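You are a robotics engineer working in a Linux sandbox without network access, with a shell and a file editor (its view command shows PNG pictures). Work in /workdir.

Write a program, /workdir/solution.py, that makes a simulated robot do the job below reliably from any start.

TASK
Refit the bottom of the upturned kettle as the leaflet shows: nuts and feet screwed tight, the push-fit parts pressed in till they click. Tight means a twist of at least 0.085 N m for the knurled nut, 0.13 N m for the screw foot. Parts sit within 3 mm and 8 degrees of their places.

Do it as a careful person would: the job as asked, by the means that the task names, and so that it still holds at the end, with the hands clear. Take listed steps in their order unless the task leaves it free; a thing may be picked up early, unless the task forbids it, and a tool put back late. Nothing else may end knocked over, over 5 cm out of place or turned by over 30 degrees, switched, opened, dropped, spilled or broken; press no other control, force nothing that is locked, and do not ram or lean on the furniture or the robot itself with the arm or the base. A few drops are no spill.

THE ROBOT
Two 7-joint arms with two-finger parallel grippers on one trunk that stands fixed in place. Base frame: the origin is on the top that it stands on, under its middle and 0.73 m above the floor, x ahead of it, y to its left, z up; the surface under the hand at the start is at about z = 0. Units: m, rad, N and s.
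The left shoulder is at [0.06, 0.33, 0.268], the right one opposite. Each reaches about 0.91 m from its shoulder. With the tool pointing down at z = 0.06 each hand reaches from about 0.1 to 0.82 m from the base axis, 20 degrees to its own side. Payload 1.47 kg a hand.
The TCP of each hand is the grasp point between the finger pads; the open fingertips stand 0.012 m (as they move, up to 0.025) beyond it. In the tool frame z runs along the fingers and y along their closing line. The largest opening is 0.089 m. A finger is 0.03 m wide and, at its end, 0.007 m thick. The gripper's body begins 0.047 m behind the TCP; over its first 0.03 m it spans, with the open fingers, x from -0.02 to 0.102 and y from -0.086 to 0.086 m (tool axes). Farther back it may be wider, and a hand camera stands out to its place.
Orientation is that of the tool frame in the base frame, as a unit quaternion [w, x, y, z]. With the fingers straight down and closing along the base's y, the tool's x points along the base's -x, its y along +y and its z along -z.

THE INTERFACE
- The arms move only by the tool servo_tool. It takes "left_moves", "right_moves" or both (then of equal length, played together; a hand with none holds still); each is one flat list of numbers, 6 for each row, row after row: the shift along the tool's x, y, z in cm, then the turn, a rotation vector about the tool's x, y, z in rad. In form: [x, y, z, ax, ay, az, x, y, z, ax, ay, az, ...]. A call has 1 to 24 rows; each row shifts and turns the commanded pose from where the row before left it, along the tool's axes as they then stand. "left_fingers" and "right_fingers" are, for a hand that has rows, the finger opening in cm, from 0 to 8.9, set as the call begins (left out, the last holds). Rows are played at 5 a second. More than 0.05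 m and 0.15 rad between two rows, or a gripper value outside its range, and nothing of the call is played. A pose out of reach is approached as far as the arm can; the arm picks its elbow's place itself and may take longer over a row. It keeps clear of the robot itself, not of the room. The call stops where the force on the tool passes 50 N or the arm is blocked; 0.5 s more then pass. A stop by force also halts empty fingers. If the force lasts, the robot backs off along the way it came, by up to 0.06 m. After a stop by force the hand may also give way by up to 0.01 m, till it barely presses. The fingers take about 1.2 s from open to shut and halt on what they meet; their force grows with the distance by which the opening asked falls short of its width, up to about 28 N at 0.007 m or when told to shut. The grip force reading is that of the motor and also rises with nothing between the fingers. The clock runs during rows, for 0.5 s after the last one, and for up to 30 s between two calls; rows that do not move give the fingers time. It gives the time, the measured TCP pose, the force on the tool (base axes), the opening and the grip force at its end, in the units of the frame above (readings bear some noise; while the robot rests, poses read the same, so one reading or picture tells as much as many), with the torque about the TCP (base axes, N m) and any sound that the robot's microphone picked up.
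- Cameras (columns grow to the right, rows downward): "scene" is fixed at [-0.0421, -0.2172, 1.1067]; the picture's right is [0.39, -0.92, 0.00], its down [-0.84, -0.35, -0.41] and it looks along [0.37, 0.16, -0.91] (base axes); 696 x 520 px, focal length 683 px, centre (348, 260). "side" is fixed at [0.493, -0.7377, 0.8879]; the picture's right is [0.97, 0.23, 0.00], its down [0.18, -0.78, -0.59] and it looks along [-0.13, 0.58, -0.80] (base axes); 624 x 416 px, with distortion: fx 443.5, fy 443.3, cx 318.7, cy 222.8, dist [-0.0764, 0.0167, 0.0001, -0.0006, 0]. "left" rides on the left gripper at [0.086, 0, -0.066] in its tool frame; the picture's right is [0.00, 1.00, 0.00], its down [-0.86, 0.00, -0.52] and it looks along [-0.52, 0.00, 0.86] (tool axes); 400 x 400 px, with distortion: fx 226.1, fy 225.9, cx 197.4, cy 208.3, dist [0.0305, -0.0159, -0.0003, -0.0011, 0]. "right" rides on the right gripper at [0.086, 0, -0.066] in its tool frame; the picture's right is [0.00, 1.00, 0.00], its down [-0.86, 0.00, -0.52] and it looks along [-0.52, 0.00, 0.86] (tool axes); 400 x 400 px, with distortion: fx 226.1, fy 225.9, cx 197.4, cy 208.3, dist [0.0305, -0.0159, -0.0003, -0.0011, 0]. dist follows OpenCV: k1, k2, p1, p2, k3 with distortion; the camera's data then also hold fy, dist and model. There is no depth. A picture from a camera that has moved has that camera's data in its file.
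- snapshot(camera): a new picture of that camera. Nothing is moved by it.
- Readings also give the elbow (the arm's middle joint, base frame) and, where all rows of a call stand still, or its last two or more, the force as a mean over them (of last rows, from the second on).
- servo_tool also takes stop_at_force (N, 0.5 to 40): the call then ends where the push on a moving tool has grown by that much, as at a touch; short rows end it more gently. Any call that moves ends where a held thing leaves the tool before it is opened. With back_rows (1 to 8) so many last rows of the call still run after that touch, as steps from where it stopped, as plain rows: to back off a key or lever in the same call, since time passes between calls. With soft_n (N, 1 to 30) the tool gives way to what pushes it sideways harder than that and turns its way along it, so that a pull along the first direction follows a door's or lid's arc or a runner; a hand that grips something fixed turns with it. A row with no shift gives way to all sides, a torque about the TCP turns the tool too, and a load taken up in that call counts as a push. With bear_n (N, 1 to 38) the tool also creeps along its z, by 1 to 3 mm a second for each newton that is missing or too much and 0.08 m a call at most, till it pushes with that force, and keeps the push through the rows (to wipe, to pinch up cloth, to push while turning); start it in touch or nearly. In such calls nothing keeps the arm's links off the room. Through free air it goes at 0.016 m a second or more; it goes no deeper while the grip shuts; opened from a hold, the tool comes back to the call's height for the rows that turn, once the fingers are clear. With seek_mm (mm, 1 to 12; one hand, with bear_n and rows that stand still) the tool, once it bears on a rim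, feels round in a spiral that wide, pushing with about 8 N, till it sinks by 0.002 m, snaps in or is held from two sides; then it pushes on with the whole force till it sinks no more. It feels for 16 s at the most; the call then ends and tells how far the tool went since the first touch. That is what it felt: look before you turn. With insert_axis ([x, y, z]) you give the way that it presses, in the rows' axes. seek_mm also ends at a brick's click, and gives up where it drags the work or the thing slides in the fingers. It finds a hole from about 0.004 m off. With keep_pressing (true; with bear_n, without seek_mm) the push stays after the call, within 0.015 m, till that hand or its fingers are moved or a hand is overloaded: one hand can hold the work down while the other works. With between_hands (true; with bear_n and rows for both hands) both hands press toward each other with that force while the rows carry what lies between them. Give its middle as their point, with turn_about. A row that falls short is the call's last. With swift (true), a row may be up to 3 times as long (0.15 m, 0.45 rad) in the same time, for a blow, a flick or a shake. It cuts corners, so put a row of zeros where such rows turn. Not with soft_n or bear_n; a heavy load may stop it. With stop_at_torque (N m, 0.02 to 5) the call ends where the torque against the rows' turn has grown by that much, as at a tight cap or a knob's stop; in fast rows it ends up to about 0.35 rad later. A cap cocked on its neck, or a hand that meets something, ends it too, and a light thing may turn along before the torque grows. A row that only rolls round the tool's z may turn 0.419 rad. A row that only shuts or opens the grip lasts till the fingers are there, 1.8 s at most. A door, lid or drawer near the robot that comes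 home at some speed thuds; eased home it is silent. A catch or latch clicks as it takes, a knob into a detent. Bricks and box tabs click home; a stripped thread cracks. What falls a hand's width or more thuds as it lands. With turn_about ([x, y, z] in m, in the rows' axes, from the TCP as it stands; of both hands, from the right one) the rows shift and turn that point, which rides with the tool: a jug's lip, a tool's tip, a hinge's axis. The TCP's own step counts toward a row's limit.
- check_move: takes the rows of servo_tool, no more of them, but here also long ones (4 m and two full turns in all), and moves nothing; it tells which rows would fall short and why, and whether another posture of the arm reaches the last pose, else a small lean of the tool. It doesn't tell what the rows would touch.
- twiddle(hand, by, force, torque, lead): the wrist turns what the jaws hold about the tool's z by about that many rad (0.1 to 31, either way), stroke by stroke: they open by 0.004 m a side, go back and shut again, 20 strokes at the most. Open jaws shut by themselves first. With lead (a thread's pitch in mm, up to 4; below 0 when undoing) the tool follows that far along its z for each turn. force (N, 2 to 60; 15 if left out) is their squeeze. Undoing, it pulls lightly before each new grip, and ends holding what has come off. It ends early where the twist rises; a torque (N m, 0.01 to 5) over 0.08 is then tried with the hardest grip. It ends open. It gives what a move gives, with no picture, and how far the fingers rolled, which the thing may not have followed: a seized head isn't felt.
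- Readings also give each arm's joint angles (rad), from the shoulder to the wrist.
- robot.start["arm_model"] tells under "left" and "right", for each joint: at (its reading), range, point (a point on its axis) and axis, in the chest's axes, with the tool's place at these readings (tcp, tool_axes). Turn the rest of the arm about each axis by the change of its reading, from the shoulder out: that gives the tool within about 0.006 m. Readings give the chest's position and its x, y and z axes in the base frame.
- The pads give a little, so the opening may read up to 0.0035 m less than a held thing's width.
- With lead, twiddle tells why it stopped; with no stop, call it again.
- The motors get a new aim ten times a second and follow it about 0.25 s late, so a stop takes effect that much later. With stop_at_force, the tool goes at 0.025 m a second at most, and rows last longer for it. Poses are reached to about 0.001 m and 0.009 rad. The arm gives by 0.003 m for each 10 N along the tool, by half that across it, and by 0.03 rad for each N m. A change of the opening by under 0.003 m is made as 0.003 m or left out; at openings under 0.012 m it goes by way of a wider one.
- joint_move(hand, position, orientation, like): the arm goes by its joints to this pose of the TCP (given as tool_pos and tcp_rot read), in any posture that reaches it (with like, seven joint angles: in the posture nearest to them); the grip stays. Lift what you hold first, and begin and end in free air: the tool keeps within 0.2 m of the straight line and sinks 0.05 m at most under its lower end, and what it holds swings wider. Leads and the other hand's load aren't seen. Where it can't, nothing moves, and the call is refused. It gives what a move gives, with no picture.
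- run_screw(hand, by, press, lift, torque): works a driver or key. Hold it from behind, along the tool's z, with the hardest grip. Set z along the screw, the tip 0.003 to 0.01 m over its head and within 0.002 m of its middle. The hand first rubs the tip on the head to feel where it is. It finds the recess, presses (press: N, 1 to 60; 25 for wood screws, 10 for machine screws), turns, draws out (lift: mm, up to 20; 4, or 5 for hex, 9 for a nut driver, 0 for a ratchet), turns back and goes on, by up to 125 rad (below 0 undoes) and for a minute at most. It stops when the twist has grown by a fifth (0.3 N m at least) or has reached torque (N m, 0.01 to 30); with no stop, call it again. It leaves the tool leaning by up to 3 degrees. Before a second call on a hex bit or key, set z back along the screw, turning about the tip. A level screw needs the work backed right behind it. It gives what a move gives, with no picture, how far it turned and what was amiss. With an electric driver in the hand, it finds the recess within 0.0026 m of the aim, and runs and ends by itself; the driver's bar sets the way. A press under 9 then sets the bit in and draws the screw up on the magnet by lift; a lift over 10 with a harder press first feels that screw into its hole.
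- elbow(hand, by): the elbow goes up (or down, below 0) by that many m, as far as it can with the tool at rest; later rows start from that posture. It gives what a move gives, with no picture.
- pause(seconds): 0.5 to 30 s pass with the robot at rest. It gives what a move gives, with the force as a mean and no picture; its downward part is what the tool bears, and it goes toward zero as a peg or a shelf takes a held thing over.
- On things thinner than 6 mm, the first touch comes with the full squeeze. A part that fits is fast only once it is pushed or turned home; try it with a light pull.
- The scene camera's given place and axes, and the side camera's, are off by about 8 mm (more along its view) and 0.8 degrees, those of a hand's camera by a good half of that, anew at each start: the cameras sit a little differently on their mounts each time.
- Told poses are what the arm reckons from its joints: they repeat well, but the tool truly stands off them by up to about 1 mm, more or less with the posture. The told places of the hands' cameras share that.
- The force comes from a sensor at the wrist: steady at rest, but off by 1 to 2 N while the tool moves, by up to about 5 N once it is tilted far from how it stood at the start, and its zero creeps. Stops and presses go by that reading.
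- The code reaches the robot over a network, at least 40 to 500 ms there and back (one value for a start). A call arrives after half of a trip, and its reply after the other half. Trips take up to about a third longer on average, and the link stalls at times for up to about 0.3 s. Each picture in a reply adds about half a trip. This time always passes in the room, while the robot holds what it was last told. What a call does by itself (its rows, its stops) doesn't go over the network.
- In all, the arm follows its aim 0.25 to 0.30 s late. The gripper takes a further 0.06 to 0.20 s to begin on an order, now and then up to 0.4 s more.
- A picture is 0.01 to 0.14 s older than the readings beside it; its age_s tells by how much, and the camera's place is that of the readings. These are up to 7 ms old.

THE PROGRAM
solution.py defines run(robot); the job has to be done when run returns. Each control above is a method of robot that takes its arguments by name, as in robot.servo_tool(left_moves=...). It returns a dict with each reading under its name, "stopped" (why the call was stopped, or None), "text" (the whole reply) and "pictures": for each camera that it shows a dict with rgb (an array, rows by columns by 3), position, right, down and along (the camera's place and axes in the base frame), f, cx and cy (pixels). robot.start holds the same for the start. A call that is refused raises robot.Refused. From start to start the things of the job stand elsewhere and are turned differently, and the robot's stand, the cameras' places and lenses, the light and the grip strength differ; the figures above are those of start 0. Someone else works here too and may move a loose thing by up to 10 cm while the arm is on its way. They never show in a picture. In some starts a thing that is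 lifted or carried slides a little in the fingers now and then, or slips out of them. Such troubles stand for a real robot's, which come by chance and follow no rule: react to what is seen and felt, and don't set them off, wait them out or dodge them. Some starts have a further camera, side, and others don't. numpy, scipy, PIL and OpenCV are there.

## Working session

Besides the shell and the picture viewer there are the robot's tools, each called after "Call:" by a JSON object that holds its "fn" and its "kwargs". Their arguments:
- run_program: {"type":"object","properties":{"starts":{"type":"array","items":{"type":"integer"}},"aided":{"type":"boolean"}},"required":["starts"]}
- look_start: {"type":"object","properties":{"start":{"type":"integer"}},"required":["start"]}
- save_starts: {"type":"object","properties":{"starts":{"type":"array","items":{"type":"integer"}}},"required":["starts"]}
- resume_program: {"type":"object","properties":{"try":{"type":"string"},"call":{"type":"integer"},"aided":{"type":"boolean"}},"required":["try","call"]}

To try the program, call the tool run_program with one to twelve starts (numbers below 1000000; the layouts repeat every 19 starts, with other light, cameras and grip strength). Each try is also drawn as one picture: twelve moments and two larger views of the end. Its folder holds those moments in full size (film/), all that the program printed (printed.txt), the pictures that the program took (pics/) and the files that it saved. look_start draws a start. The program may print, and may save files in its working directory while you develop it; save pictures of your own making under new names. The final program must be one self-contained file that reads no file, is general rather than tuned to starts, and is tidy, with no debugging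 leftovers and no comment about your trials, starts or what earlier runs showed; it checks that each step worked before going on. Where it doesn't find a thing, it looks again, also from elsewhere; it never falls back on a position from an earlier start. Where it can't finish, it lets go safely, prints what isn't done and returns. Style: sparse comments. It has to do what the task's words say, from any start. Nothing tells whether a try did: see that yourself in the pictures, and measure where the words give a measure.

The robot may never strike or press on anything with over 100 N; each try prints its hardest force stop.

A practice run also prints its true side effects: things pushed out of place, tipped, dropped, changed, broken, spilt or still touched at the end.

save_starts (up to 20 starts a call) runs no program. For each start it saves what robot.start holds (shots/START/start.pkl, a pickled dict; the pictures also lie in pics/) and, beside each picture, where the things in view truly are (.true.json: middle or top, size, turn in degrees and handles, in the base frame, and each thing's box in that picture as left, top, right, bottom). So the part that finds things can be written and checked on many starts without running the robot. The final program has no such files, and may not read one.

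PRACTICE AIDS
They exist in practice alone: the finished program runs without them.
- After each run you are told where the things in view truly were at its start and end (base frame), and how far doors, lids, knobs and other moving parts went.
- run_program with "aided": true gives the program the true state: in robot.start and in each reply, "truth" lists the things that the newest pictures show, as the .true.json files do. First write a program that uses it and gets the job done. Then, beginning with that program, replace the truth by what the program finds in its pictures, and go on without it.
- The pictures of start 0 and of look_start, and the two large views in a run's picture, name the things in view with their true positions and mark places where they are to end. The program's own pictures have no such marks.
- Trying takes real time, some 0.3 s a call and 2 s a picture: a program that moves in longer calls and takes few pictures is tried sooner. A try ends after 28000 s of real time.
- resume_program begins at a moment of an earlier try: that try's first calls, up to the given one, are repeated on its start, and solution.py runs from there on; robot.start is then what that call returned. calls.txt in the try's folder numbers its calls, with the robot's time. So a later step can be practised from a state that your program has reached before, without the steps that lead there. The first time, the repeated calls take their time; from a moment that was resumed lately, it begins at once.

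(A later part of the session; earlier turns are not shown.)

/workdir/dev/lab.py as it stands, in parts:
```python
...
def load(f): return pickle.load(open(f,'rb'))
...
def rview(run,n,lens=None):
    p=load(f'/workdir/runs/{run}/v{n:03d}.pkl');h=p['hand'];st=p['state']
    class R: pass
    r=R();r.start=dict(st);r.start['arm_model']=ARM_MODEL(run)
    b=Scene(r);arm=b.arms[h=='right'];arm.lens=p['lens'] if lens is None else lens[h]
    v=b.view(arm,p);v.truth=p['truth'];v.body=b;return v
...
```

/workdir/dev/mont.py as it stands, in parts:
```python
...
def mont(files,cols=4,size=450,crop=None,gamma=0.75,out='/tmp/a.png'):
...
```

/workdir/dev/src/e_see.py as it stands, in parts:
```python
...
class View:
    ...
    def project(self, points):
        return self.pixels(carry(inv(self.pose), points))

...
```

```bash
cd /workdir; cat dev/x_common.py dev/x_phys.py; cat dev/x7.py
```

```text
import pickle, time
KET = at(0.40485, -0.12038, 0.1547, -np.pi / 2)
def room0(b, cover=True):
    b.room += [(at(0, 0.505 + 0.5), shape(slab(4000, 1000, 0, 2000))), (at(0.785 + 0.5), shape(slab(1000, 4000, 0, 2000)))]
    L = at(0.5755, 0.167, 0, 0.035)
    b.room += [(L @ spin(y=29 * DEG), shape(slab(60, 430, 0, 305, x=28))), (L, shape(slab(130, 430, 0, 120, x=130)))]
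    posts = [disc(10, 0, 44, 61 * np.cos(a), 61 * np.sin(a)) for a in np.radians([60, 180, 300])]
    b.ket = [(KET, shape(disc(144, -155, 0), slab(60, 24, -140, 2, x=85), slab(210, 175, -155, -143, x=17), slab(45, 70, -155, -75, x=95), *posts))]
    b.room += b.ket
    b.room += [(at(0.279, 0.127), shape(slab(42, 168, 0, 14)))]
    if cover: b.room += [(at(0.434, -0.388), shape(disc(148, 0, 45)))]
def shot(b, arm, name, wait=True, cam=None):
    if wait: b.call('pause', seconds=0.5)
    cam = cam or arm.name
    p = b.robot.snapshot(camera=cam)['pictures'][cam]
    d = dict(p); d['state'] = {k: v for k, v in b.reply.items() if k not in ('pictures', 'text')}
    pickle.dump(d, open(name + '.pkl', 'wb')); cv2.imwrite(name + '.png', p['rgb'][:, :, ::-1])
    return p
def eye_pose(target, dist, yaw, pitch):
    """camera looks at target from dist; pitch 0 = straight down, 31 deg = tool vertical"""
    T = at(*target, yaw) @ spin(y=31.2 * DEG - pitch) @ DOWN
    axis = T[:3, :3] @ np.array([-0.5176, 0, 0.8556])
    return moved(T, -axis * dist - T[:3, :3] @ CAMERA)
def log(b, arm, tag=''):
    r = b.reply
    print(tag, r['time_s'], arm.name[0], (arm.pose[:3, 3] * 1000).round(1), 'w', round(r[arm.name + '_gripper_width'] * 1000, 1), 'g', r[arm.name + '_gripper_force'], 'F', arm.force, 'M', arm.torque, '|', r['stopped'], '|', {k: v for k, v in r.items() if not k.startswith(('left_', 'right_', 'chest', 'time', 'text', 'pictures', 'stopped', 'truth', 'arm_model'))})

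WHERE = {'ceramic spacer': [at(.23, .23), at(.296, -.007)], 'thermal cut-out': [at(.3413, .0335)], 'steam pipe': [at(.4003, .0357)],
         'kettle control': [at(.5048, .1357, 0, -36 * DEG)], 'knurled nut': [at(.2293, .1729), at(.601, -.087)], 'coupler seal': [at(.18, -.408)],
         'bottom cover': [at(.4338, -.3885, 0, 106.4 * DEG)], 'screw foot': [at(.2567, -.1209), at(.442, .061), at(.546, -.153)],
         'switch paddle': [at(.1396, .1338, 0, 155.5 * DEG)], 'vent cap': [at(.2846, -.0683)]}
HOLD = at(.2794, .1232, 0, 87.9 * DEG)
def hand(w):
    return np.vstack([finger_balls(w), palm_balls(w) + (0, 0, 0, .004)])
class X(Body):
    def __init__(s, robot):
        super().__init__(robot); room0(s, cover=False); s.things = {}; s.n = 0; s.plan_parking()
        s.fine = [(KET, KETTLE), (KET, HEATER), (KET, KETTLE_BULK), (HOLD, HOLDER)]
    def solids(s): return s.room + list(s.things.values())
    def close(s, skip): return [o for o in s.room if o is not s.ket[0]] + s.fine + [v for k, v in s.things.items() if k != skip]
    def truth(s, name, near):
        t = [t for t in s.robot.snapshot(camera='scene').get('truth', []) if t['name'] == name]
        return min(t, key=lambda t: size(np.array(t['centre'][:2]) - near[:2, 3])) if t else None
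    def choose(s, arms, goals, w, skip, rise, back=None):
        out = []
        B = hand(w); G = np.array(goals)
        gap = np.min([clearance(s.close(skip), carry(moved(G, UP * rise * k), B[:, :3]), B[:, 3]) for k in (0, .25, .5, 1)], 0)
        H = moved(G, UP * rise)
        for arm in arms:
            Q, cost = s.postures(arm, H, w, [G])
            cost = cost + 400 * np.maximum(0.006 - gap, 0) + np.where(gap < 0, np.inf, 0) + np.where(s.gaps(arm, Q, w)[1] < .008, np.inf, 0)
            j = cost.argmin(); out.append((cost[j], arm, G[j], H[j], Q[j], gap[j]))
        c, arm, G, H, Q, gap = min(out, key=lambda o: o[0]); print('choose', arm.name, round(c, 2), 'gap', round(gap * 1000, 1))
        if not np.isfinite(c): raise Trouble('no grasp')
        return arm, G, H, Q
    def pick(s, key, width, tipz, yaws, arms=None):
        name = key[0]; P = s.things[key][0]; w = width + 0.012
        for k in range(3):
            arm, G, H, Q = s.choose(arms or s.arms, [P @ at(x=-.008 * (name == "switch arm"), z=tipz + fingertip(width), yaw=y) @ DOWN for y in yaws], w, key, 0.045)
            s.park(s.other(arm)); s.fingers(arm, w); s.travel(arm, H, Q); s.n += 1
            shot(s, arm, f'p{s.n}_look'); t = s.truth(name, P)
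            if t is None or size(np.array(t['centre'][:2]) - P[:2, 3]) < .003 or name == 'vent cap' or size(np.array(t['centre'][:2]) - P[:2, 3]) > .11: break
            print('MOVED', t); P = at(*t['centre'][:2], P[2, 3], t['yaw'] * DEG); s.things[key] = (P, s.things[key][1])
        s.slide(arm, moved(G, UP * .006)); s.slide(arm, G, rest=1); s.settle(arm, G); log(s, arm, 'at'); print(' err', ((arm.pose - G)[:3, 3] * 1000).round(2))
        s.fingers(arm, 0); log(s, arm, 'grip'); grip = inv(arm.pose) @ P; grip[1, 3] -= (inv(G) @ s.things[key][0])[1, 3] * 0 + grip[1, 3] - (inv(G) @ P)[1, 3]
        shot(s, arm, f'p{s.n}_grip'); s.slide(arm, H); log(s, arm, 'lift'); shot(s, arm, f'p{s.n}_lift')
        body = s.things.pop(key)[1]; lo, hi = bounds(body); arm.load = np.r_[carry(grip, (lo + hi) / 2), size(hi - lo) / 2][None]
        if size(hi - lo) > .06: arm.load = np.array([np.r_[carry(grip, (x, y, .012)), .016] for x in (lo[0] + .01, 0, hi[0] - .01) for y in (lo[1] + .01, 0, hi[1] - .01)])
        return arm, grip, body
    def bring(s, arm, grip, seat, yaws, entry, off=(0, 0, 0)):
        arm, G, H, Q = s.choose([arm], [seat @ at(yaw=y) @ inv(grip) for y in yaws], arm.opening + 0.007, None, max(entry + .012, .062 - (seat[2, 3] - KET[2, 3])))
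        s.travel(arm, H, Q); shot(s, arm, f'p{s.n}_high')
        H2 = moved(G, UP * (entry + .008) + off); s.slide(arm, H2, rest=1); s.settle(arm, H2); log(s, arm, 'hover'); shot(s, arm, f'p{s.n}_hover')
        return moved(G, off), H
    def h(s, arm, G, tag):
        log(s, arm, f'{tag} d={((arm.pose - G)[:3, 3] * 1000).round(1)}')
    def leave(s, arm, H, key, seat, body):
        s.fingers(arm, arm.opening + .008); s.slide(arm, H); arm.load = np.zeros((0, 4)); s.things[key] = (seat, body); shot(s, arm, f'p{s.n}_done')
        print('TRUE', s.truth(key[0], seat), 'seat', seat[:3, 3].round(4))
    def stock(s):
        for name, L in WHERE.items():
            for i, P in enumerate(L): s.things[name, i] = (P, BODIES[name])
        s.things['switch arm', 0] = (at(.394, .155, .005, -126 * DEG) @ spin(x=np.pi / 2) @ at(z=-.0125), BODIES['switch arm'])
        s.things['red link', 0] = (at(.4587, .261, .006, 5 * DEG) @ spin(x=np.pi / 2) @ at(z=-.0115), LINK)
        s.things['blue link', 0] = (at(.329, .298, .006, 57 * DEG) @ spin(x=np.pi / 2) @ at(z=-.0115), LINK)
        s.things['pilot light', 0] = (at(.111, -.1032, .006, 267 * DEG) @ spin(x=np.pi / 2) @ at(z=-.012), BODIES['pilot light'])
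ROUND = np.arange(24) * 15 * DEG
Z6 = np.zeros(6)
LENS = {'left': frame((.00296, .00074, -.00101), np.radians([-.18, -.29, -.19])), 'right': frame((-.00032, -.00621, .00397), np.radians([.27, .11, .81]))}
def look(b, arm, name):
    return View(shot(b, arm, name), LENS[arm.name], hand_solids(arm))
def kettle(b, arm, name, others=()):
    v = look(b, arm, name)
    P = search([v], KETTLE, KET, grid(FLAT, (.004, .001), (.004, .001), (.03, .015)), others)
    P, a, _ = refine([v], KETTLE, P, others=others); print('kettle', (P[:3, 3] * 1000).round(1), round(heading(P) / DEG, 1), round(a, 2))
    return P
def heard(b):
    return [l for l in b.reply['text'].split('\n') if not l.startswith(('left', 'right', 'chest', 'time_s', 'stopped'))]
def press(b, arm, G, top, step=6, n=14):
    inward = (arm.base - arm.pose[:3, 3]) * (1, 1, 0); inward /= size(inward)
    for k in range(n):
        F = arm.force - b.bias
        if F[2] > top - 1.5: break
        more = min(step, top - F[2])
        d = -UP * more * 0.3 * MM + inward * more * 0.06 * MM + F * (1, 1, 0) * 0.12 * MM
        b.play(arm, [np.r_[100 * d @ arm.pose[:3, :3], 0, 0, 0]]); b.h(arm, G, 'press'); h = heard(b)
        if h: print('   HEARD', h)

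def locate(b, arm, key, name, span=.005, yaw=.25):
    P, body = b.things[key]; v = look(b, arm, name)
    C = P @ at(*np.mean(bounds(body), 0)); shift = inv(C) @ P
    bd = body.copy(); m = np.mean(bounds(body), 0); bd[:, :2] -= m[:2]; bd[:, 5:7] -= m[2]
    C = search([v], bd, C, grid(FLAT, (span, .001), (span, .001), (yaw, .06)))
    C, a, _ = refine([v], bd, C); P2 = C @ shift
    print('locate', key, (C[:3, 3] * 1000).round(1), 'moved', round(apart(P, P2) * 1000, 1), 'turn', (turn_of(P2 @ inv(P)) / DEG).round(1), 'agree', round(a, 2))
    b.things[key] = (P2, body); return P2
def tilted(P, h, width, beta=35 * DEG, m=.0018):
    """grasp in the part's frame for a lying part"""
    up = P[2, :3]; phi = np.arctan2(up[1], up[0]); print('up', up.round(2))
    c = (-h + m + PAD * np.cos(beta), 0, m + PAD * np.sin(beta))
    return at(yaw=phi) @ at(*c) @ spin(y=beta) @ at(yaw=np.pi) @ DOWN @ at(z=-fingertip(width))
def stand_up(b, key, h, width, spot, arms=None, beta=35 * DEG):
    P, body = b.things[key]; w = min(width + .014, .0885)
    g = tilted(P, h, width, beta)
    arm, G, H, Q = b.choose(arms or b.arms, [P @ g], w, key, 0.04)
    print('tool axes', G[:3, :3].round(2).T)
    b.park(b.other(arm)); b.fingers(arm, w); b.travel(arm, H, Q); b.n += 1
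    P = locate(b, arm, key, f's{b.n}_look'); G = P @ g
    b.slide(arm, moved(G, UP * .012)); P = locate(b, arm, key, f's{b.n}_near', .002, .1); G = P @ g
    b.slide(arm, G, step=.005, rest=1, stop_at_force=8); b.h(arm, G, 'at'); b.settle(arm, G); b.h(arm, G, 'at')
    b.fingers(arm, 0); log(b, arm, 'grip'); grip = inv(arm.pose) @ P; shot(b, arm, f's{b.n}_grip')
    b.slide(arm, moved(arm.pose, UP * .05)); shot(b, arm, f's{b.n}_lift'); b.things.pop(key)
    arm.load = np.r_[carry(grip, np.mean(bounds(body), 0)), .014][None]
    _, G, H, Q = b.choose([arm], [at(*spot, 0, y) @ inv(grip) for y in ROUND], w, None, .05)
    b.travel(arm, H, Q); shot(b, arm, f's{b.n}_high')
    b.settle(arm, moved(G, UP * .006)); b.h(arm, G, 'hover'); shot(b, arm, f's{b.n}_hover')
    b.slide(arm, moved(G, -UP * .003), step=.002, stop_at_force=3); b.h(arm, G, 'touch'); shot(b, arm, f's{b.n}_touch')
    b.fingers(arm, w); b.h(arm, G, 'open'); shot(b, arm, f's{b.n}_open')
    b.slide(arm, H); arm.load = np.zeros((0, 4)); b.things[key] = (G @ grip, body)
    locate(b, arm, key, f's{b.n}_stand', .003, .12); print('TRUE', b.truth(key[0], G @ grip))
    return arm
def fit(b, key, width, tipz, yaws, seat_local, seat_yaws, entry, top=36, arms=None):
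    arm, grip, body = b.pick(key, width, tipz, yaws, arms)
    seat = b.K @ seat_local
    G, H = b.bring(arm, grip, seat, seat_yaws, entry); yaw = inv(seat) @ G
    b.K = kettle(b, arm, f'p{b.n}_k', [(arm.pose @ grip, body)]); seat = b.K @ seat_local; G = seat @ yaw
    b.settle(arm, moved(G, UP * (entry + .003))); b.bias = arm.force; b.h(arm, G, 'hover'); shot(b, arm, f'p{b.n}_hover2')
    b.slide(arm, moved(G, -UP * .002), step=.003, stop_at_force=5); b.h(arm, G, 'down')
    if top: press(b, arm, G, top, n=22)
    shot(b, arm, f'p{b.n}_pressed'); print(b.truth(key[0], seat))
    ease(b, arm, G)
    b.leave(arm, H, key, G @ grip, body)
def ease(b, arm, G):
    for k in range(8):
        F = arm.force - b.bias
        if F[2] < 3: break
        inward = (arm.base - arm.pose[:3, 3]) * (1, 1, 0); inward /= size(inward)
        d = UP * F[2] * 0.4 * MM - inward * F[2] * 0.07 * MM + F * (1, 1, 0) * 0.12 * MM
        b.play(arm, [np.r_[100 * d @ arm.pose[:3, :3], 0, 0, 0]]); b.h(arm, G, 'ease')
def resumed(robot, done):
    b = X(robot); b.stock(); b.K = at(.404, -.119, .1547, -np.pi / 2)
    for key in done: b.things[key] = (b.K @ SEAT[key], BODIES[key[0]])
    return b
SEAT = {('ceramic spacer', 0): at(0, .035), ('ceramic spacer', 1): at(0, -.035), ('thermal cut-out', 0): at(), ('steam pipe', 0): at(.031, -.021),
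        ('blue link', 0): at(-.03, .015), ('red link', 0): at(-.03, -.015), ('pilot light', 0): at(.031, .021), ('kettle control', 0): at(z=.014),
        ('knurled nut', 0): at(0, .035, .0177), ('knurled nut', 1): at(0, -.035, .0177), ('coupler seal', 0): at(z=.0177), ('switch arm', 0): at(.064),
        ('bottom cover', 0): at(), ('screw foot', 0): at(-.061, 0, .035), ('screw foot', 1): at(.0305, .0528, .035), ('screw foot', 2): at(.0305, -.0528, .035),
        ('switch paddle', 0): at(.09, 0, .019), ('vent cap', 0): at(.033, -.028, .03)}
KEYS = list(SEAT)
def relocate(b, key, width, h, spot, turn):
    P, body = b.things[key]; C = carry(P, (0, 0, .015)); a = heading(P, 2); w = width + .012
    arm, G, H, Q = b.choose(b.arms, [at(C[0], C[1], .0018 + fingertip(width), a + y) @ DOWN for y in (0, np.pi)], w, key, .04)
    b.park(b.other(arm)); b.fingers(arm, w); b.travel(arm, H, Q); b.n += 1; g = inv(P) @ G
    P = locate(b, arm, key, f'r{b.n}_look'); G = P @ g
    b.slide(arm, G, step=.01, rest=1); b.settle(arm, G); b.fingers(arm, 0); log(b, arm, 'grip'); b.slide(arm, H); b.things.pop(key)
    G2 = at(*spot) @ spin(z=turn - a) @ at(-C[0], -C[1]) @ G
    b.travel(arm, moved(G2, UP * .04)); b.slide(arm, moved(G2, UP * .004)); b.slide(arm, G2, step=.003, stop_at_force=3); b.h(arm, G2, 'down'); b.fingers(arm, w)
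    b.slide(arm, moved(G2, UP * .04)); b.things[key] = (G2 @ inv(g), body); locate(b, arm, key, f'r{b.n}_after')
def text(b): print('   ', [l for l in heard(b)], b.reply['stopped']) if heard(b) else 0
def screw(b, arm, P, tipz, width, yaw0, sweep, pitch, z, strokes=45, name=''):
    """P: axis frame; z: present height of the part's foot over its seat"""
    w = width + .007
    def pose(z, yaw): return P @ at(z=z + tipz + fingertip(width), yaw=yaw) @ DOWN
    n = int(np.ceil(sweep / .4)); total = 0
    for k in range(strokes):
        A = pose(z, yaw0 + sweep / 2)
        ch = inv(arm.pose) @ A; roll = turn_of(ch)[2] if k == 0 else wrap(turn_of(ch)[2] + sweep) - sweep
        m = max(int(np.ceil(abs(roll) / .4)), 1)
        fix = turn_of(ch @ spin(z=-roll))
        rows = [np.r_[100 * ch[:3, 3], fix]] if 0 else []
        b.play(arm, [Z6] + [[0, 0, 0, 0, 0, roll / m]] * m, w); b.settle(arm, A); before = arm.pose.copy(); m0 = arm.torque[2]
        drop = pitch * sweep / 2 / np.pi
        b.play(arm, [Z6] + [[0, 0, 0, 0, 0, sweep / n]] * n, 0, stop_at_torque=.1)
        turned = wrap(turn_of(inv(before) @ arm.pose)[2] - sweep / 2) + sweep / 2; total += turned; z = max(z - pitch * turned / 2 / np.pi, 0)
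        b.h(arm, A, f'stroke {k} {total / 2 / np.pi:.2f} z {z * 1000:.1f}')
        if k % 4 == 0 and name: print(b.truth(name, P)['foot_top_z'] if b.truth(name, P) else None)
        if b.reply['stopped']:
            for j in range(10):
                if arm.torque[2] - m0 > .17: break
                b.play(arm, [0, 0, 0, 0, 0, .08]); b.h(arm, A, 'slow'); text(b)
                if j > 2 and arm.torque[2] - m0 < .04: break
            if arm.torque[2] - m0 > .14: break
    b.fingers(arm, w); b.slide(arm, moved(arm.pose, UP * .04))
def shift(b, key, width, spot, arms=None):
    P, body = b.things[key]; w = width + .012
    gs = [at(yaw=y) @ at(0, 0, .002) @ spin(y=s * 30 * DEG) @ at(-s * (PAD - .002)) @ at(yaw=f) @ DOWN @ at(z=-fingertip(width)) for y in ROUND for s in (1,) for f in (0, np.pi)]
    arm, G, H, Q = b.choose(arms or b.arms, [P @ g for g in gs], w, key, .04); g = inv(P) @ G
    b.park(b.other(arm)); b.fingers(arm, w); b.travel(arm, H, Q); b.n += 1
    t = b.truth(key[0], P); print(t); shot(b, arm, f'r{b.n}_look')
    if t and size(np.array(t['centre'][:2]) - P[:2, 3]) > .004:
        b.things[key] = (at(*t['centre'][:2]), body); print('MOVED'); return
    b.slide(arm, G, step=.01, rest=1); b.settle(arm, G); b.fingers(arm, 0); log(b, arm, 'grip'); shot(b, arm, f'r{b.n}_grip'); b.slide(arm, H); b.things.pop(key)
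    _, G, H, Q = b.choose([arm], [at(*spot, 0, y) @ g for y in ROUND], w, None, .04)
    b.travel(arm, H, Q); b.slide(arm, moved(G, UP * .004)); b.slide(arm, moved(G, -UP * .002), step=.003, stop_at_force=3); b.h(arm, G, 'down'); b.fingers(arm, w)
    b.slide(arm, H); b.things[key] = (G @ inv(g), body); locate(b, arm, key, f'r{b.n}_after'); print(b.truth(key[0], G))
def press(b, arm, G, top, step=9, n=25, floor=8):
    inward = (arm.base - arm.pose[:3, 3]) * (1, 1, 0); inward /= size(inward); start = arm.pose[:3, 3].copy(); lean = (arm.force - b.bias)[2]
    for k in range(n):
        F = arm.force - b.bias
        if F[2] > top - 2: break
        more = min(step, top - F[2])
        d = -UP * more * 0.4 * MM + inward * (F[2] + more - lean) * 0.06 * MM + (F * 0.12 * MM + 0.3 * (start - arm.pose[:3, 3])) * (1, 1, 0); lean = F[2] + more
        b.play(arm, [np.r_[100 * d @ arm.pose[:3, :3], 0, 0, 0]]); b.h(arm, G, 'press'); h = b.reply.get('heard')
        if h: print('   HEARD', h); return True

def toppress(b, key, top, height, arms=None):
    P = b.K @ SEAT[key]
    arm, G, H, Q = b.choose(arms or b.arms, [P @ at(z=height + fingertip(0), yaw=y) @ DOWN for y in ROUND], 0, key, .04)
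    b.park(b.other(arm)); b.fingers(arm, 0); b.travel(arm, H, Q); b.settle(arm, moved(G, UP * .009)); b.bias = arm.force
    b.slide(arm, moved(G, -UP * .002), step=.003, stop_at_force=4); b.h(arm, G, 'down')
    press(b, arm, G, top, step=10, n=12); ease(b, arm, G); b.slide(arm, H); print(b.truth(key[0], P))
def run(robot):
    b = resumed(robot, KEYS[:8]); arm = b.arms[1]; R = [arm]
    b.K = kettle(b, arm, 'k0'); print(b.truth('steam pipe', b.K))
    toppress(b, ('red link', 0), 36, .023, R)
    key = ('steam pipe', 0)
    toppress(b, key, 14, .026, R)
    b.K = kettle(b, arm, 'k1'); P = b.K @ SEAT[key]
    arm, G, H, Q = b.choose(R, [P @ at(z=.018 + fingertip(.012), yaw=y) @ DOWN for y in ROUND], .02, key, .04)
    b.fingers(arm, .02); b.travel(arm, H, Q)
    for off in ((0, 0), (.001, 0), (-.001, 0), (0, .001), (0, -.001)):
        b.slide(arm, G, rest=1); b.settle(arm, G); b.fingers(arm, 0); b.h(arm, G, 'grip')
        U = moved(G, (*off, .009)); b.slide(arm, U, step=.002, rest=1); b.h(arm, G, 'up'); t = b.truth(key[0], P); print(off, t['centre'], t['tilt'])
        b.fingers(arm, .02); t = b.truth(key[0], P); print('  let go', t['centre'], t['tilt'])
    b.slide(arm, H)
    key = ('knurled nut', 1)
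    arm, grip, body = b.pick(key, .014, .003, ROUND, R)
    G, H = b.bring(arm, grip, b.K @ SEAT[key], ROUND, .007); yaw = inv(b.K @ SEAT[key]) @ G
    b.K = kettle(b, arm, 'k2', [(arm.pose @ grip, body)]); G = b.K @ SEAT[key] @ yaw
    print('tool yaw in kettle', heading(inv(b.K) @ G) / DEG)
    b.settle(arm, moved(G, UP * .010)); b.bias = arm.force; b.h(arm, G, 'hover'); shot(b, arm, 'nut_hover')
    b.slide(arm, moved(G, -UP * .002), step=.003, stop_at_force=4); b.h(arm, G, 'down'); press(b, arm, G, 6); shot(b, arm, 'nut_down'); print(b.truth(key[0], G))
```

```bash
cd /workdir; cat dev/mont.py dev/fake.py dev/build.sh dev/pr.sh; cat /tmp/t.py; ls runs/032_start3; python3 -c "
import pickle
s=pickle.load(open('runs/032_start3/scene.pkl','rb'))
for t in s['things']: print(t)
print(s['close'][:2])
"
```

```text
import cv2,numpy as np,sys
def mont(files,cols=4,size=450,crop=None,gamma=0.75,out='/tmp/a.png'):
    L=[]
    for f in files:
        a=cv2.imread(f) if isinstance(f,str) else f
        if crop: a=a[crop[1]:crop[3],crop[0]:crop[2]]
        a=(255*(a/255.)**gamma).astype(np.uint8)
        a=cv2.resize(a,(size,int(size*a.shape[0]/a.shape[1])),interpolation=cv2.INTER_CUBIC)
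        if isinstance(f,str): cv2.putText(a,f.split('/')[-1][:-4],(4,14),0,0.5,(0,255,0),1)
        L.append(a)
    while len(L)%cols: L.append(np.zeros_like(L[0]))
    cv2.imwrite(out,np.vstack([np.hstack(L[i:i+cols]) for i in range(0,len(L),cols)]))
if __name__=='__main__':
    import argparse
    p=argparse.ArgumentParser();p.add_argument('f',nargs='+');p.add_argument('-c',type=int,default=4);p.add_argument('-s',type=int,default=450);p.add_argument('-k',type=str);p.add_argument('-g',type=float,default=0.75);p.add_argument('-o',default='/tmp/a.png')
    a=p.parse_args();mont(a.f,a.c,a.s,eval(a.k) if a.k else None,a.g,a.o)
"""Kinematic stand-in for the robot: checks the planning without the simulator."""
import pickle,numpy as np,sys,time
from scipy.spatial.transform import Rotation
class Fake:
    class Refused(Exception): pass
    def __init__(s,S,start):
        s.S=S;s.start=pickle.load(open(f'/workdir/shots/{start}/start.pkl','rb'));s.st=dict(s.start);s.arms={h:S['Arm'](h,s.start) for h in('left','right')};s.n=0
    def put(s,h,q):
        T=s.arms[h].tool(np.array([q]))[0];x,y,z,w=Rotation.from_matrix(T[:3,:3]).as_quat()
        s.st.update({h+'_joint angles':list(q),h+'_tool_pos':list(T[:3,3]),h+'_tcp_rot':[w,x,y,z]});s.st['time_s']+=2;s.n+=1;return dict(s.st)
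    def joint_move(s,hand,position,orientation,like): return s.put(hand,like)
    def pause(s,seconds): return dict(s.st)
    def snapshot(s,camera):
        p=dict(s.start['pictures'][camera]);a=s.arms[camera];D=a.tool(np.array([s.st[camera+'_joint angles']]))[0]@np.linalg.inv(a.tool(np.array([s.start[camera+'_joint angles']]))[0])
        p['position']=D[:3,:3]@p['position']+D[:3,3]
        for k in('right','down','along'):p[k]=D[:3,:3]@p[k]
        return {'pictures':{camera:p}}
    def twiddle(s,**k): return dict(s.st)
    def servo_tool(s,**k):
        for h in('left','right'):
            if h+'_moves' in k:
                a=s.arms[h];q=np.array([s.st[h+'_joint angles']]);T=a.tool(q)[0]
                for r in np.reshape(k[h+'_moves'],(-1,6)): T=T@s.S['frame'](r[:3]/100,r[3:]);q=a.solve(T[None],q)[0]
                s.put(h,q[0])
                if h+'_fingers' in k: s.st[h+'_gripper_width']=k[h+'_fingers']/100
        return dict(s.st)
if __name__=='__main__':
    import os;os.makedirs('/tmp/fake',exist_ok=True);os.chdir('/tmp/fake')
    S={};exec(open('/workdir/solution.py').read(),S);f=Fake(S,0);t=time.time();S['run'](f);print(f.n,'moves',time.time()-t)
#!/bin/bash
# build.sh [extra files...] : concatenates the sources into solution.py
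cd /workdir/dev
cat "$@" > /workdir/solution.py
python3 -m py_compile /workdir/solution.py && rm -rf /workdir/__pycache__; wc -l /workdir/solution.py
#!/bin/bash
# prints the log of the newest run
d=$(ls -dt /workdir/runs/*/ | head -1); echo $d; grep -vE "^(left_|right_|chest|time_s|left joints|right joints)" $d/printed.txt | sed "s/| {.*//; s/| None//; s/ [lr] \[[^]]*\]//; s/'size': \[[^]]*\], //" | cut -c1-${1:-170}
import sys;sys.path.insert(0,'/workdir/dev')
import fake,os,time,pickle
os.makedirs('/tmp/fake',exist_ok=True);os.chdir('/tmp/fake')
S={};exec(open('/workdir/solution.py').read(),S);f=fake.Fake(S,int(sys.argv[1]));f.st['stopped']=None
def cal(self,arm): 
    return []
S['Scene'].calibrate=cal
S['spot_leaflet']=lambda v,m:pickle.load(open('/workdir/dev/leaf.pkl','rb'))[int(sys.argv[1])]
S['spot_walls']=lambda v,m,L:[L@S['at'](.22),L@S['at'](0,.33,0,1.5708)]
r0=S["Body"].route
def route(s,arm,goal):
    import numpy as np
    try: return r0(s,arm,goal)
    except S["Trouble"]:
        E=np.array([arm.q,goal]);print("FAIL",E.round(2),arm.tool(E)[:,:3,3].round(3),s.gaps(arm,E,now=True),s.gaps(arm,E),s.other(arm).q.round(2),s.other(arm).parking);raise
S["Body"].route=route
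t=time.time();S['run'](f);print(f.n,time.time()-t)
calls.txt
film
film.png
pics
printed.txt
scene.pkl
solution.py
v001.pkl
v002.pkl
v003.pkl
v004.pkl
v005.pkl
v006.pkl
v007.pkl
v008.pkl
v009.pkl
v010.pkl
v011.pkl
v012.pkl
v013.pkl
v014.pkl
v015.pkl
v016.pkl
v017.pkl
v018.pkl
v019.pkl
v020.pkl
v021.pkl
v022.pkl
v023.pkl
v024.pkl
v025.pkl
v026.pkl
v027.pkl
v028.pkl
v029.pkl
v030.pkl
v031.pkl
v032.pkl
v033.pkl
v034.pkl
v035.pkl
{'name': 'thermal cut-out', 'centre': [0.522, 0.213, 0.007], 'size': [0.018, 0.018, 0.013], 'yaw': 71.0, 'tilt': 0, 'foot_top_z': [0.0, 0.013]}
{'name': 'kettle control', 'centre': [0.549, 0.282, 0.015], 'size': [0.028, 0.086, 0.029], 'yaw': 79.0, 'tilt': 0, 'foot_top_z': [0.0, 0.029]}
{'name': 'ceramic spacer', 'centre': [0.448, 0.106, 0.007], 'size': [0.012, 0.012, 0.014], 'yaw': -97.0, 'tilt': 0, 'foot_top_z': [0.0, 0.014]}
{'name': 'ceramic spacer', 'centre': [0.553, 0.076, 0.007], 'size': [0.012, 0.012, 0.014], 'yaw': 43.0, 'tilt': 0, 'foot_top_z': [0.0, 0.014]}
{'name': 'steam pipe', 'centre': [0.534, 0.373, 0.013], 'size': [0.012, 0.012, 0.026], 'yaw': 126.0, 'tilt': 0, 'foot_top_z': [0.0, 0.026]}
{'name': 'coupler seal', 'centre': [0.389, -0.241, 0.006], 'size': [0.031, 0.031, 0.011], 'yaw': -116.0, 'tilt': 0, 'foot_top_z': [0.0, 0.011]}
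{'name': 'bottom cover', 'centre': [0.437, -0.38, 0.022], 'size': [0.147, 0.147, 0.044], 'yaw': 88.0, 'tilt': 0, 'foot_top_z': [0.0, 0.045]}
{'name': 'knurled nut', 'centre': [0.265, -0.01, 0.006], 'size': [0.014, 0.014, 0.011], 'yaw': 35.0, 'tilt': 0, 'foot_top_z': [0.0, 0.011]}
{'name': 'knurled nut', 'centre': [0.401, 0.051, 0.006], 'size': [0.014, 0.014, 0.011], 'yaw': 171.0, 'tilt': 0, 'foot_top_z': [0.0, 0.011]}
{'name': 'red link', 'centre': [0.462, 0.272, 0.006], 'size': [0.014, 0.012, 0.023], 'yaw': 45.0, 'tilt': 90, 'foot_top_z': [0.0, 0.012]}
{'name': 'blue link', 'centre': [0.382, -0.234, 0.017], 'size': [0.014, 0.012, 0.023], 'yaw': 155.0, 'tilt': 90, 'foot_top_z': [0.011, 0.023]}
{'name': 'pilot light', 'centre': [0.291, 0.096, 0.006], 'size': [0.012, 0.012, 0.024], 'yaw': -36.0, 'tilt': 91, 'foot_top_z': [0.0, 0.012]}
{'name': 'switch arm', 'centre': [0.233, 0.13, 0.005], 'size': [0.072, 0.01, 0.025], 'yaw': 68.0, 'tilt': 90, 'foot_top_z': [0.0, 0.01]}
{'name': 'switch paddle', 'centre': [0.663, -0.119, 0.006], 'size': [0.02, 0.02, 0.012], 'yaw': 146.0, 'tilt': 0, 'foot_top_z': [0.0, 0.012]}
{'name': 'screw foot', 'centre': [0.584, -0.033, 0.007], 'size': [0.019, 0.019, 0.014], 'yaw': 75.0, 'tilt': 0, 'foot_top_z': [0.0, 0.015]}
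{'name': 'screw foot', 'centre': [0.278, -0.179, 0.007], 'size': [0.019, 0.019, 0.014], 'yaw': -154.0, 'tilt': 0, 'foot_top_z': [0.0, 0.015]}
{'name': 'screw foot', 'centre': [0.186, -0.375, 0.007], 'size': [0.019, 0.019, 0.014], 'yaw': -122.0, 'tilt': 0, 'foot_top_z': [0.0, 0.015]}
[(21, {'name': 'steam pipe', 'centre': [0.534, 0.373, 0.013], 'size': [0.012, 0.012, 0.026], 'yaw': 126.0, 'tilt': 0, 'foot_top_z': [0.0, 0.026]}), (22, {'name': 'kettle control', 'centre': [0.549, 0.282, 0.015], 'size': [0.028, 0.086, 0.029], 'yaw': 79.0, 'tilt': 0, 'foot_top_z': [0.0, 0.029]})]
```

```bash
cd /workdir/dev; cat > /tmp/m1.py <<'E'
import sys;sys.path.insert(0,'/workdir/dev')
from lab import *
run=sys.argv[1];ns=eval(sys.argv[2])
ims=[]
for n in ns:
    p=load(f'/workdir/runs/{run}/v{n:03d}.pkl');im=np.ascontiguousarray(p['rgb'][:,:,::-1]);cv2.putText(im,str(n),(4,14),0,.5,(0,255,0),1);ims.append(im)
mont(ims,int(sys.argv[3]),int(sys.argv[4]),gamma=.8)
E
python3 /tmp/m1.py 032_start3 "range(11,23)" 4 480
```

```text
(no output)
```

View /tmp/a.png

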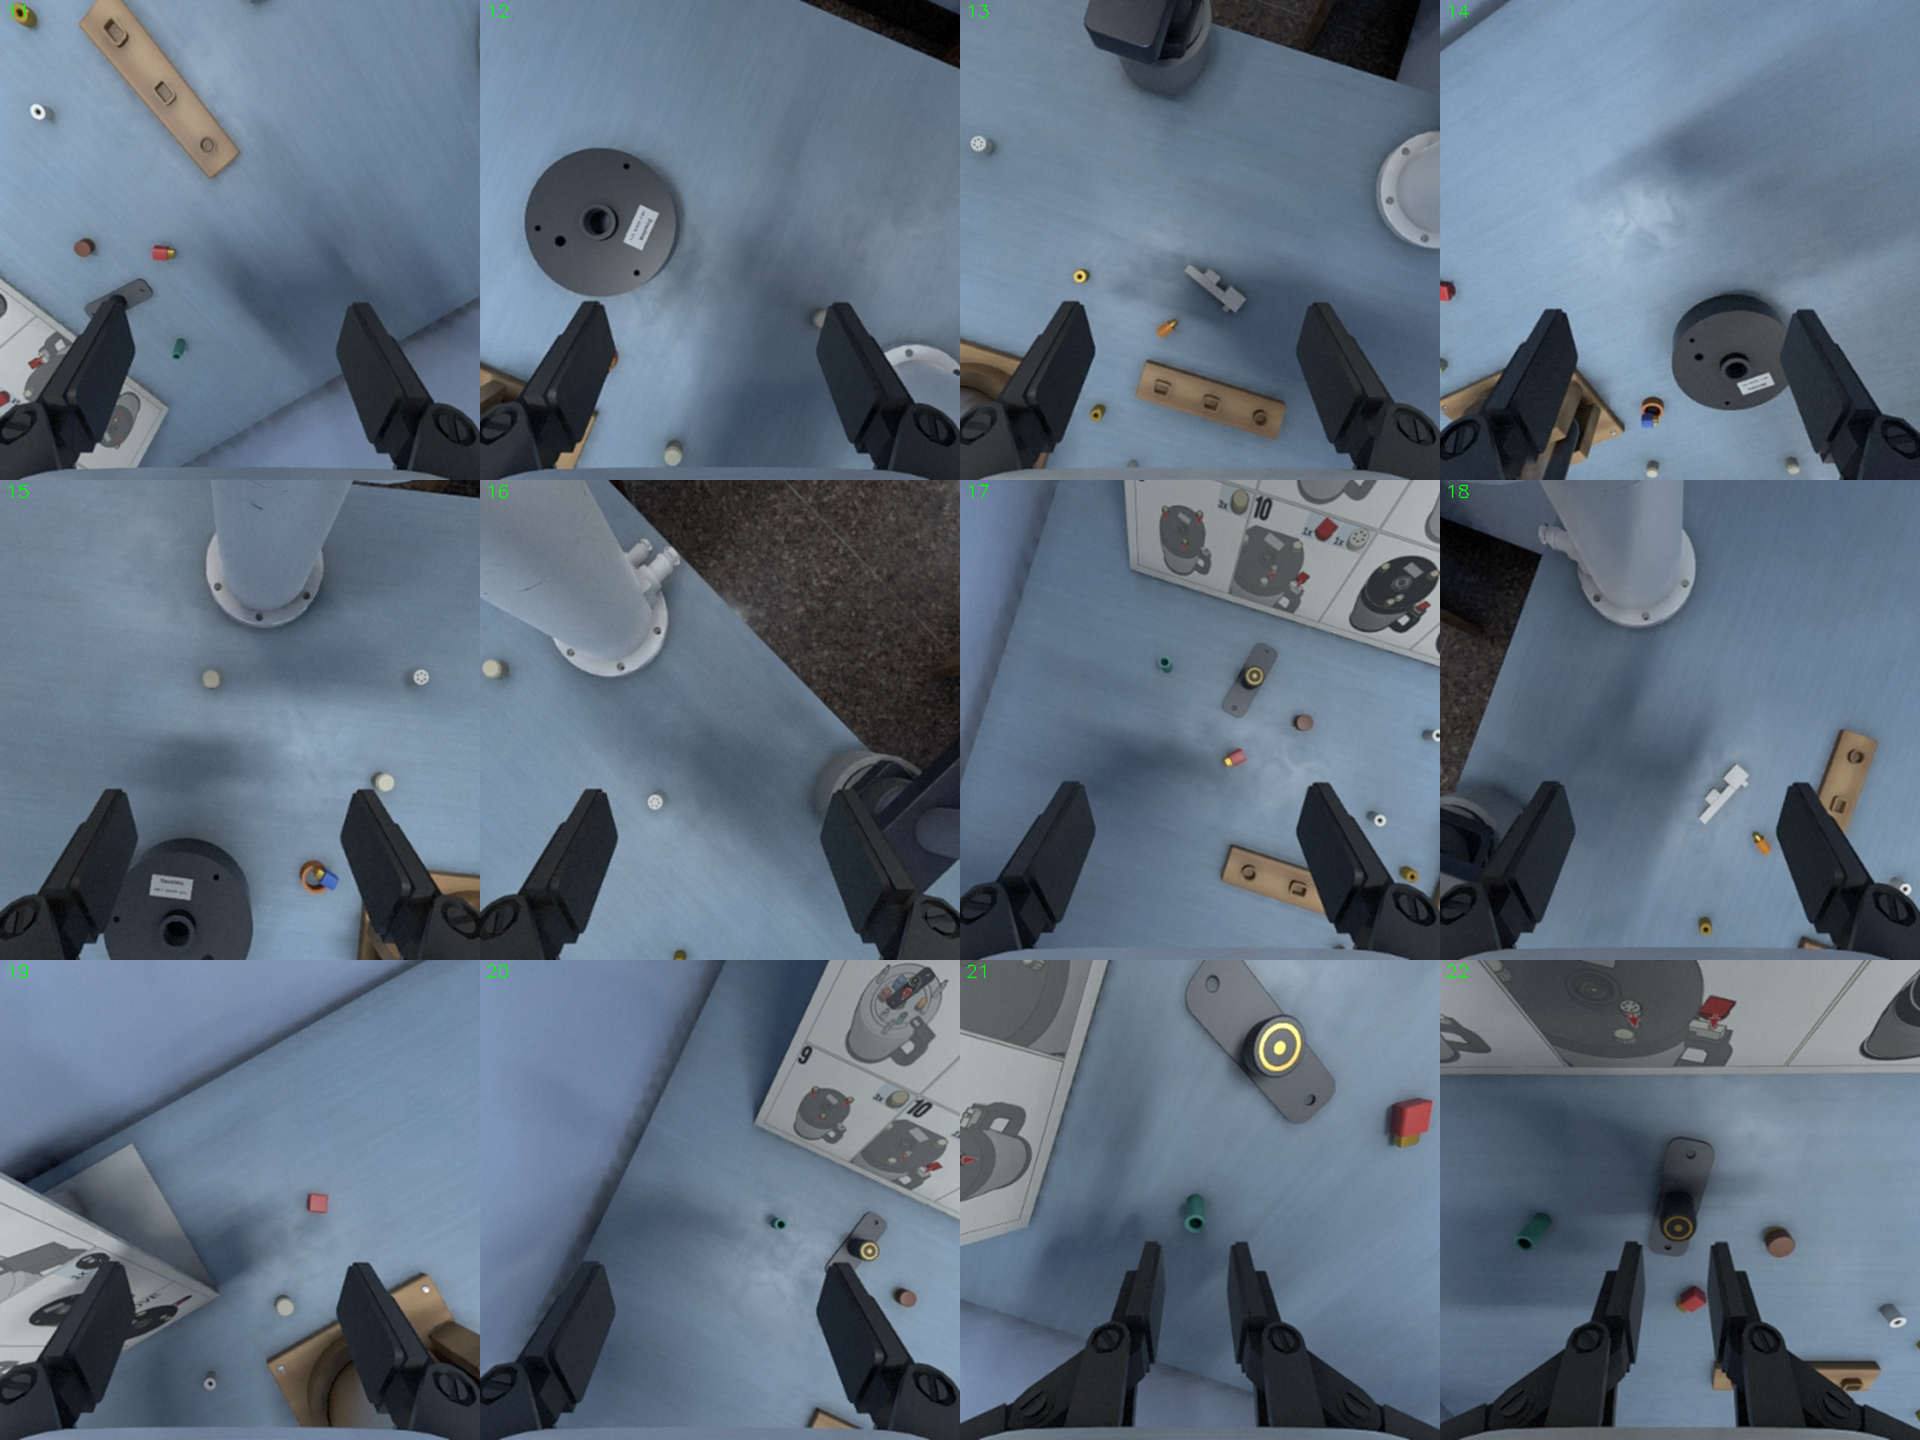

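```bash
cd /workdir/dev; cat >> lab.py <<'E'
RUNS=[f'032_start{i}' for i in (3,4,5,7,8,10,12,14,15,16,17,18)]
def scene_of(run): return load(f'/workdir/runs/{run}/scene.pkl')
def nviews(run): return len(glob.glob(f'/workdir/runs/{run}/v*.pkl'))
def sv(run,n,sc=None):
    sc=sc or scene_of(run);v=rview(run,n,sc['lens']);b=v.body
    b.kettle,b.leaflet,b.walls,b.room=sc['kettle'],sc['leaflet'],sc['walls'],sc['room'];return v
E
cat > /tmp/c1.py <<'E'
import sys;sys.path.insert(0,'/workdir/dev')
from lab import *
# crops of every kind
crops={}
for run in RUNS:
    sc=scene_of(run)
    for n,t in sc['close']:
        v=sv(run,n,sc);u=v.project(np.array(t['centre']))
        c=cv2.getRectSubPix(np.uint8(v.rgb[:,:,::-1]),(64,64),tuple(map(float,u)))
        crops.setdefault(t['name'],[]).append(c)
rows=[]
for k,L in crops.items():
    L=(L+[np.zeros_like(L[0])]*20)[:14];rows.append(np.hstack(L));print(k,len(crops[k]))
im=np.vstack(rows);cv2.imwrite('/tmp/a.png',cv2.resize(im,None,fx=2,fy=2,interpolation=cv2.INTER_CUBIC))
E
python3 /tmp/c1.py
```

```text
steam pipe 11
kettle control 12
red link 10
thermal cut-out 12
switch arm 11
ceramic spacer 21
pilot light 10
knurled nut 19
switch paddle 11
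screw foot 26
blue link 12
coupler seal 11
bottom cover 12
parts holder 1
vent cap 4
```

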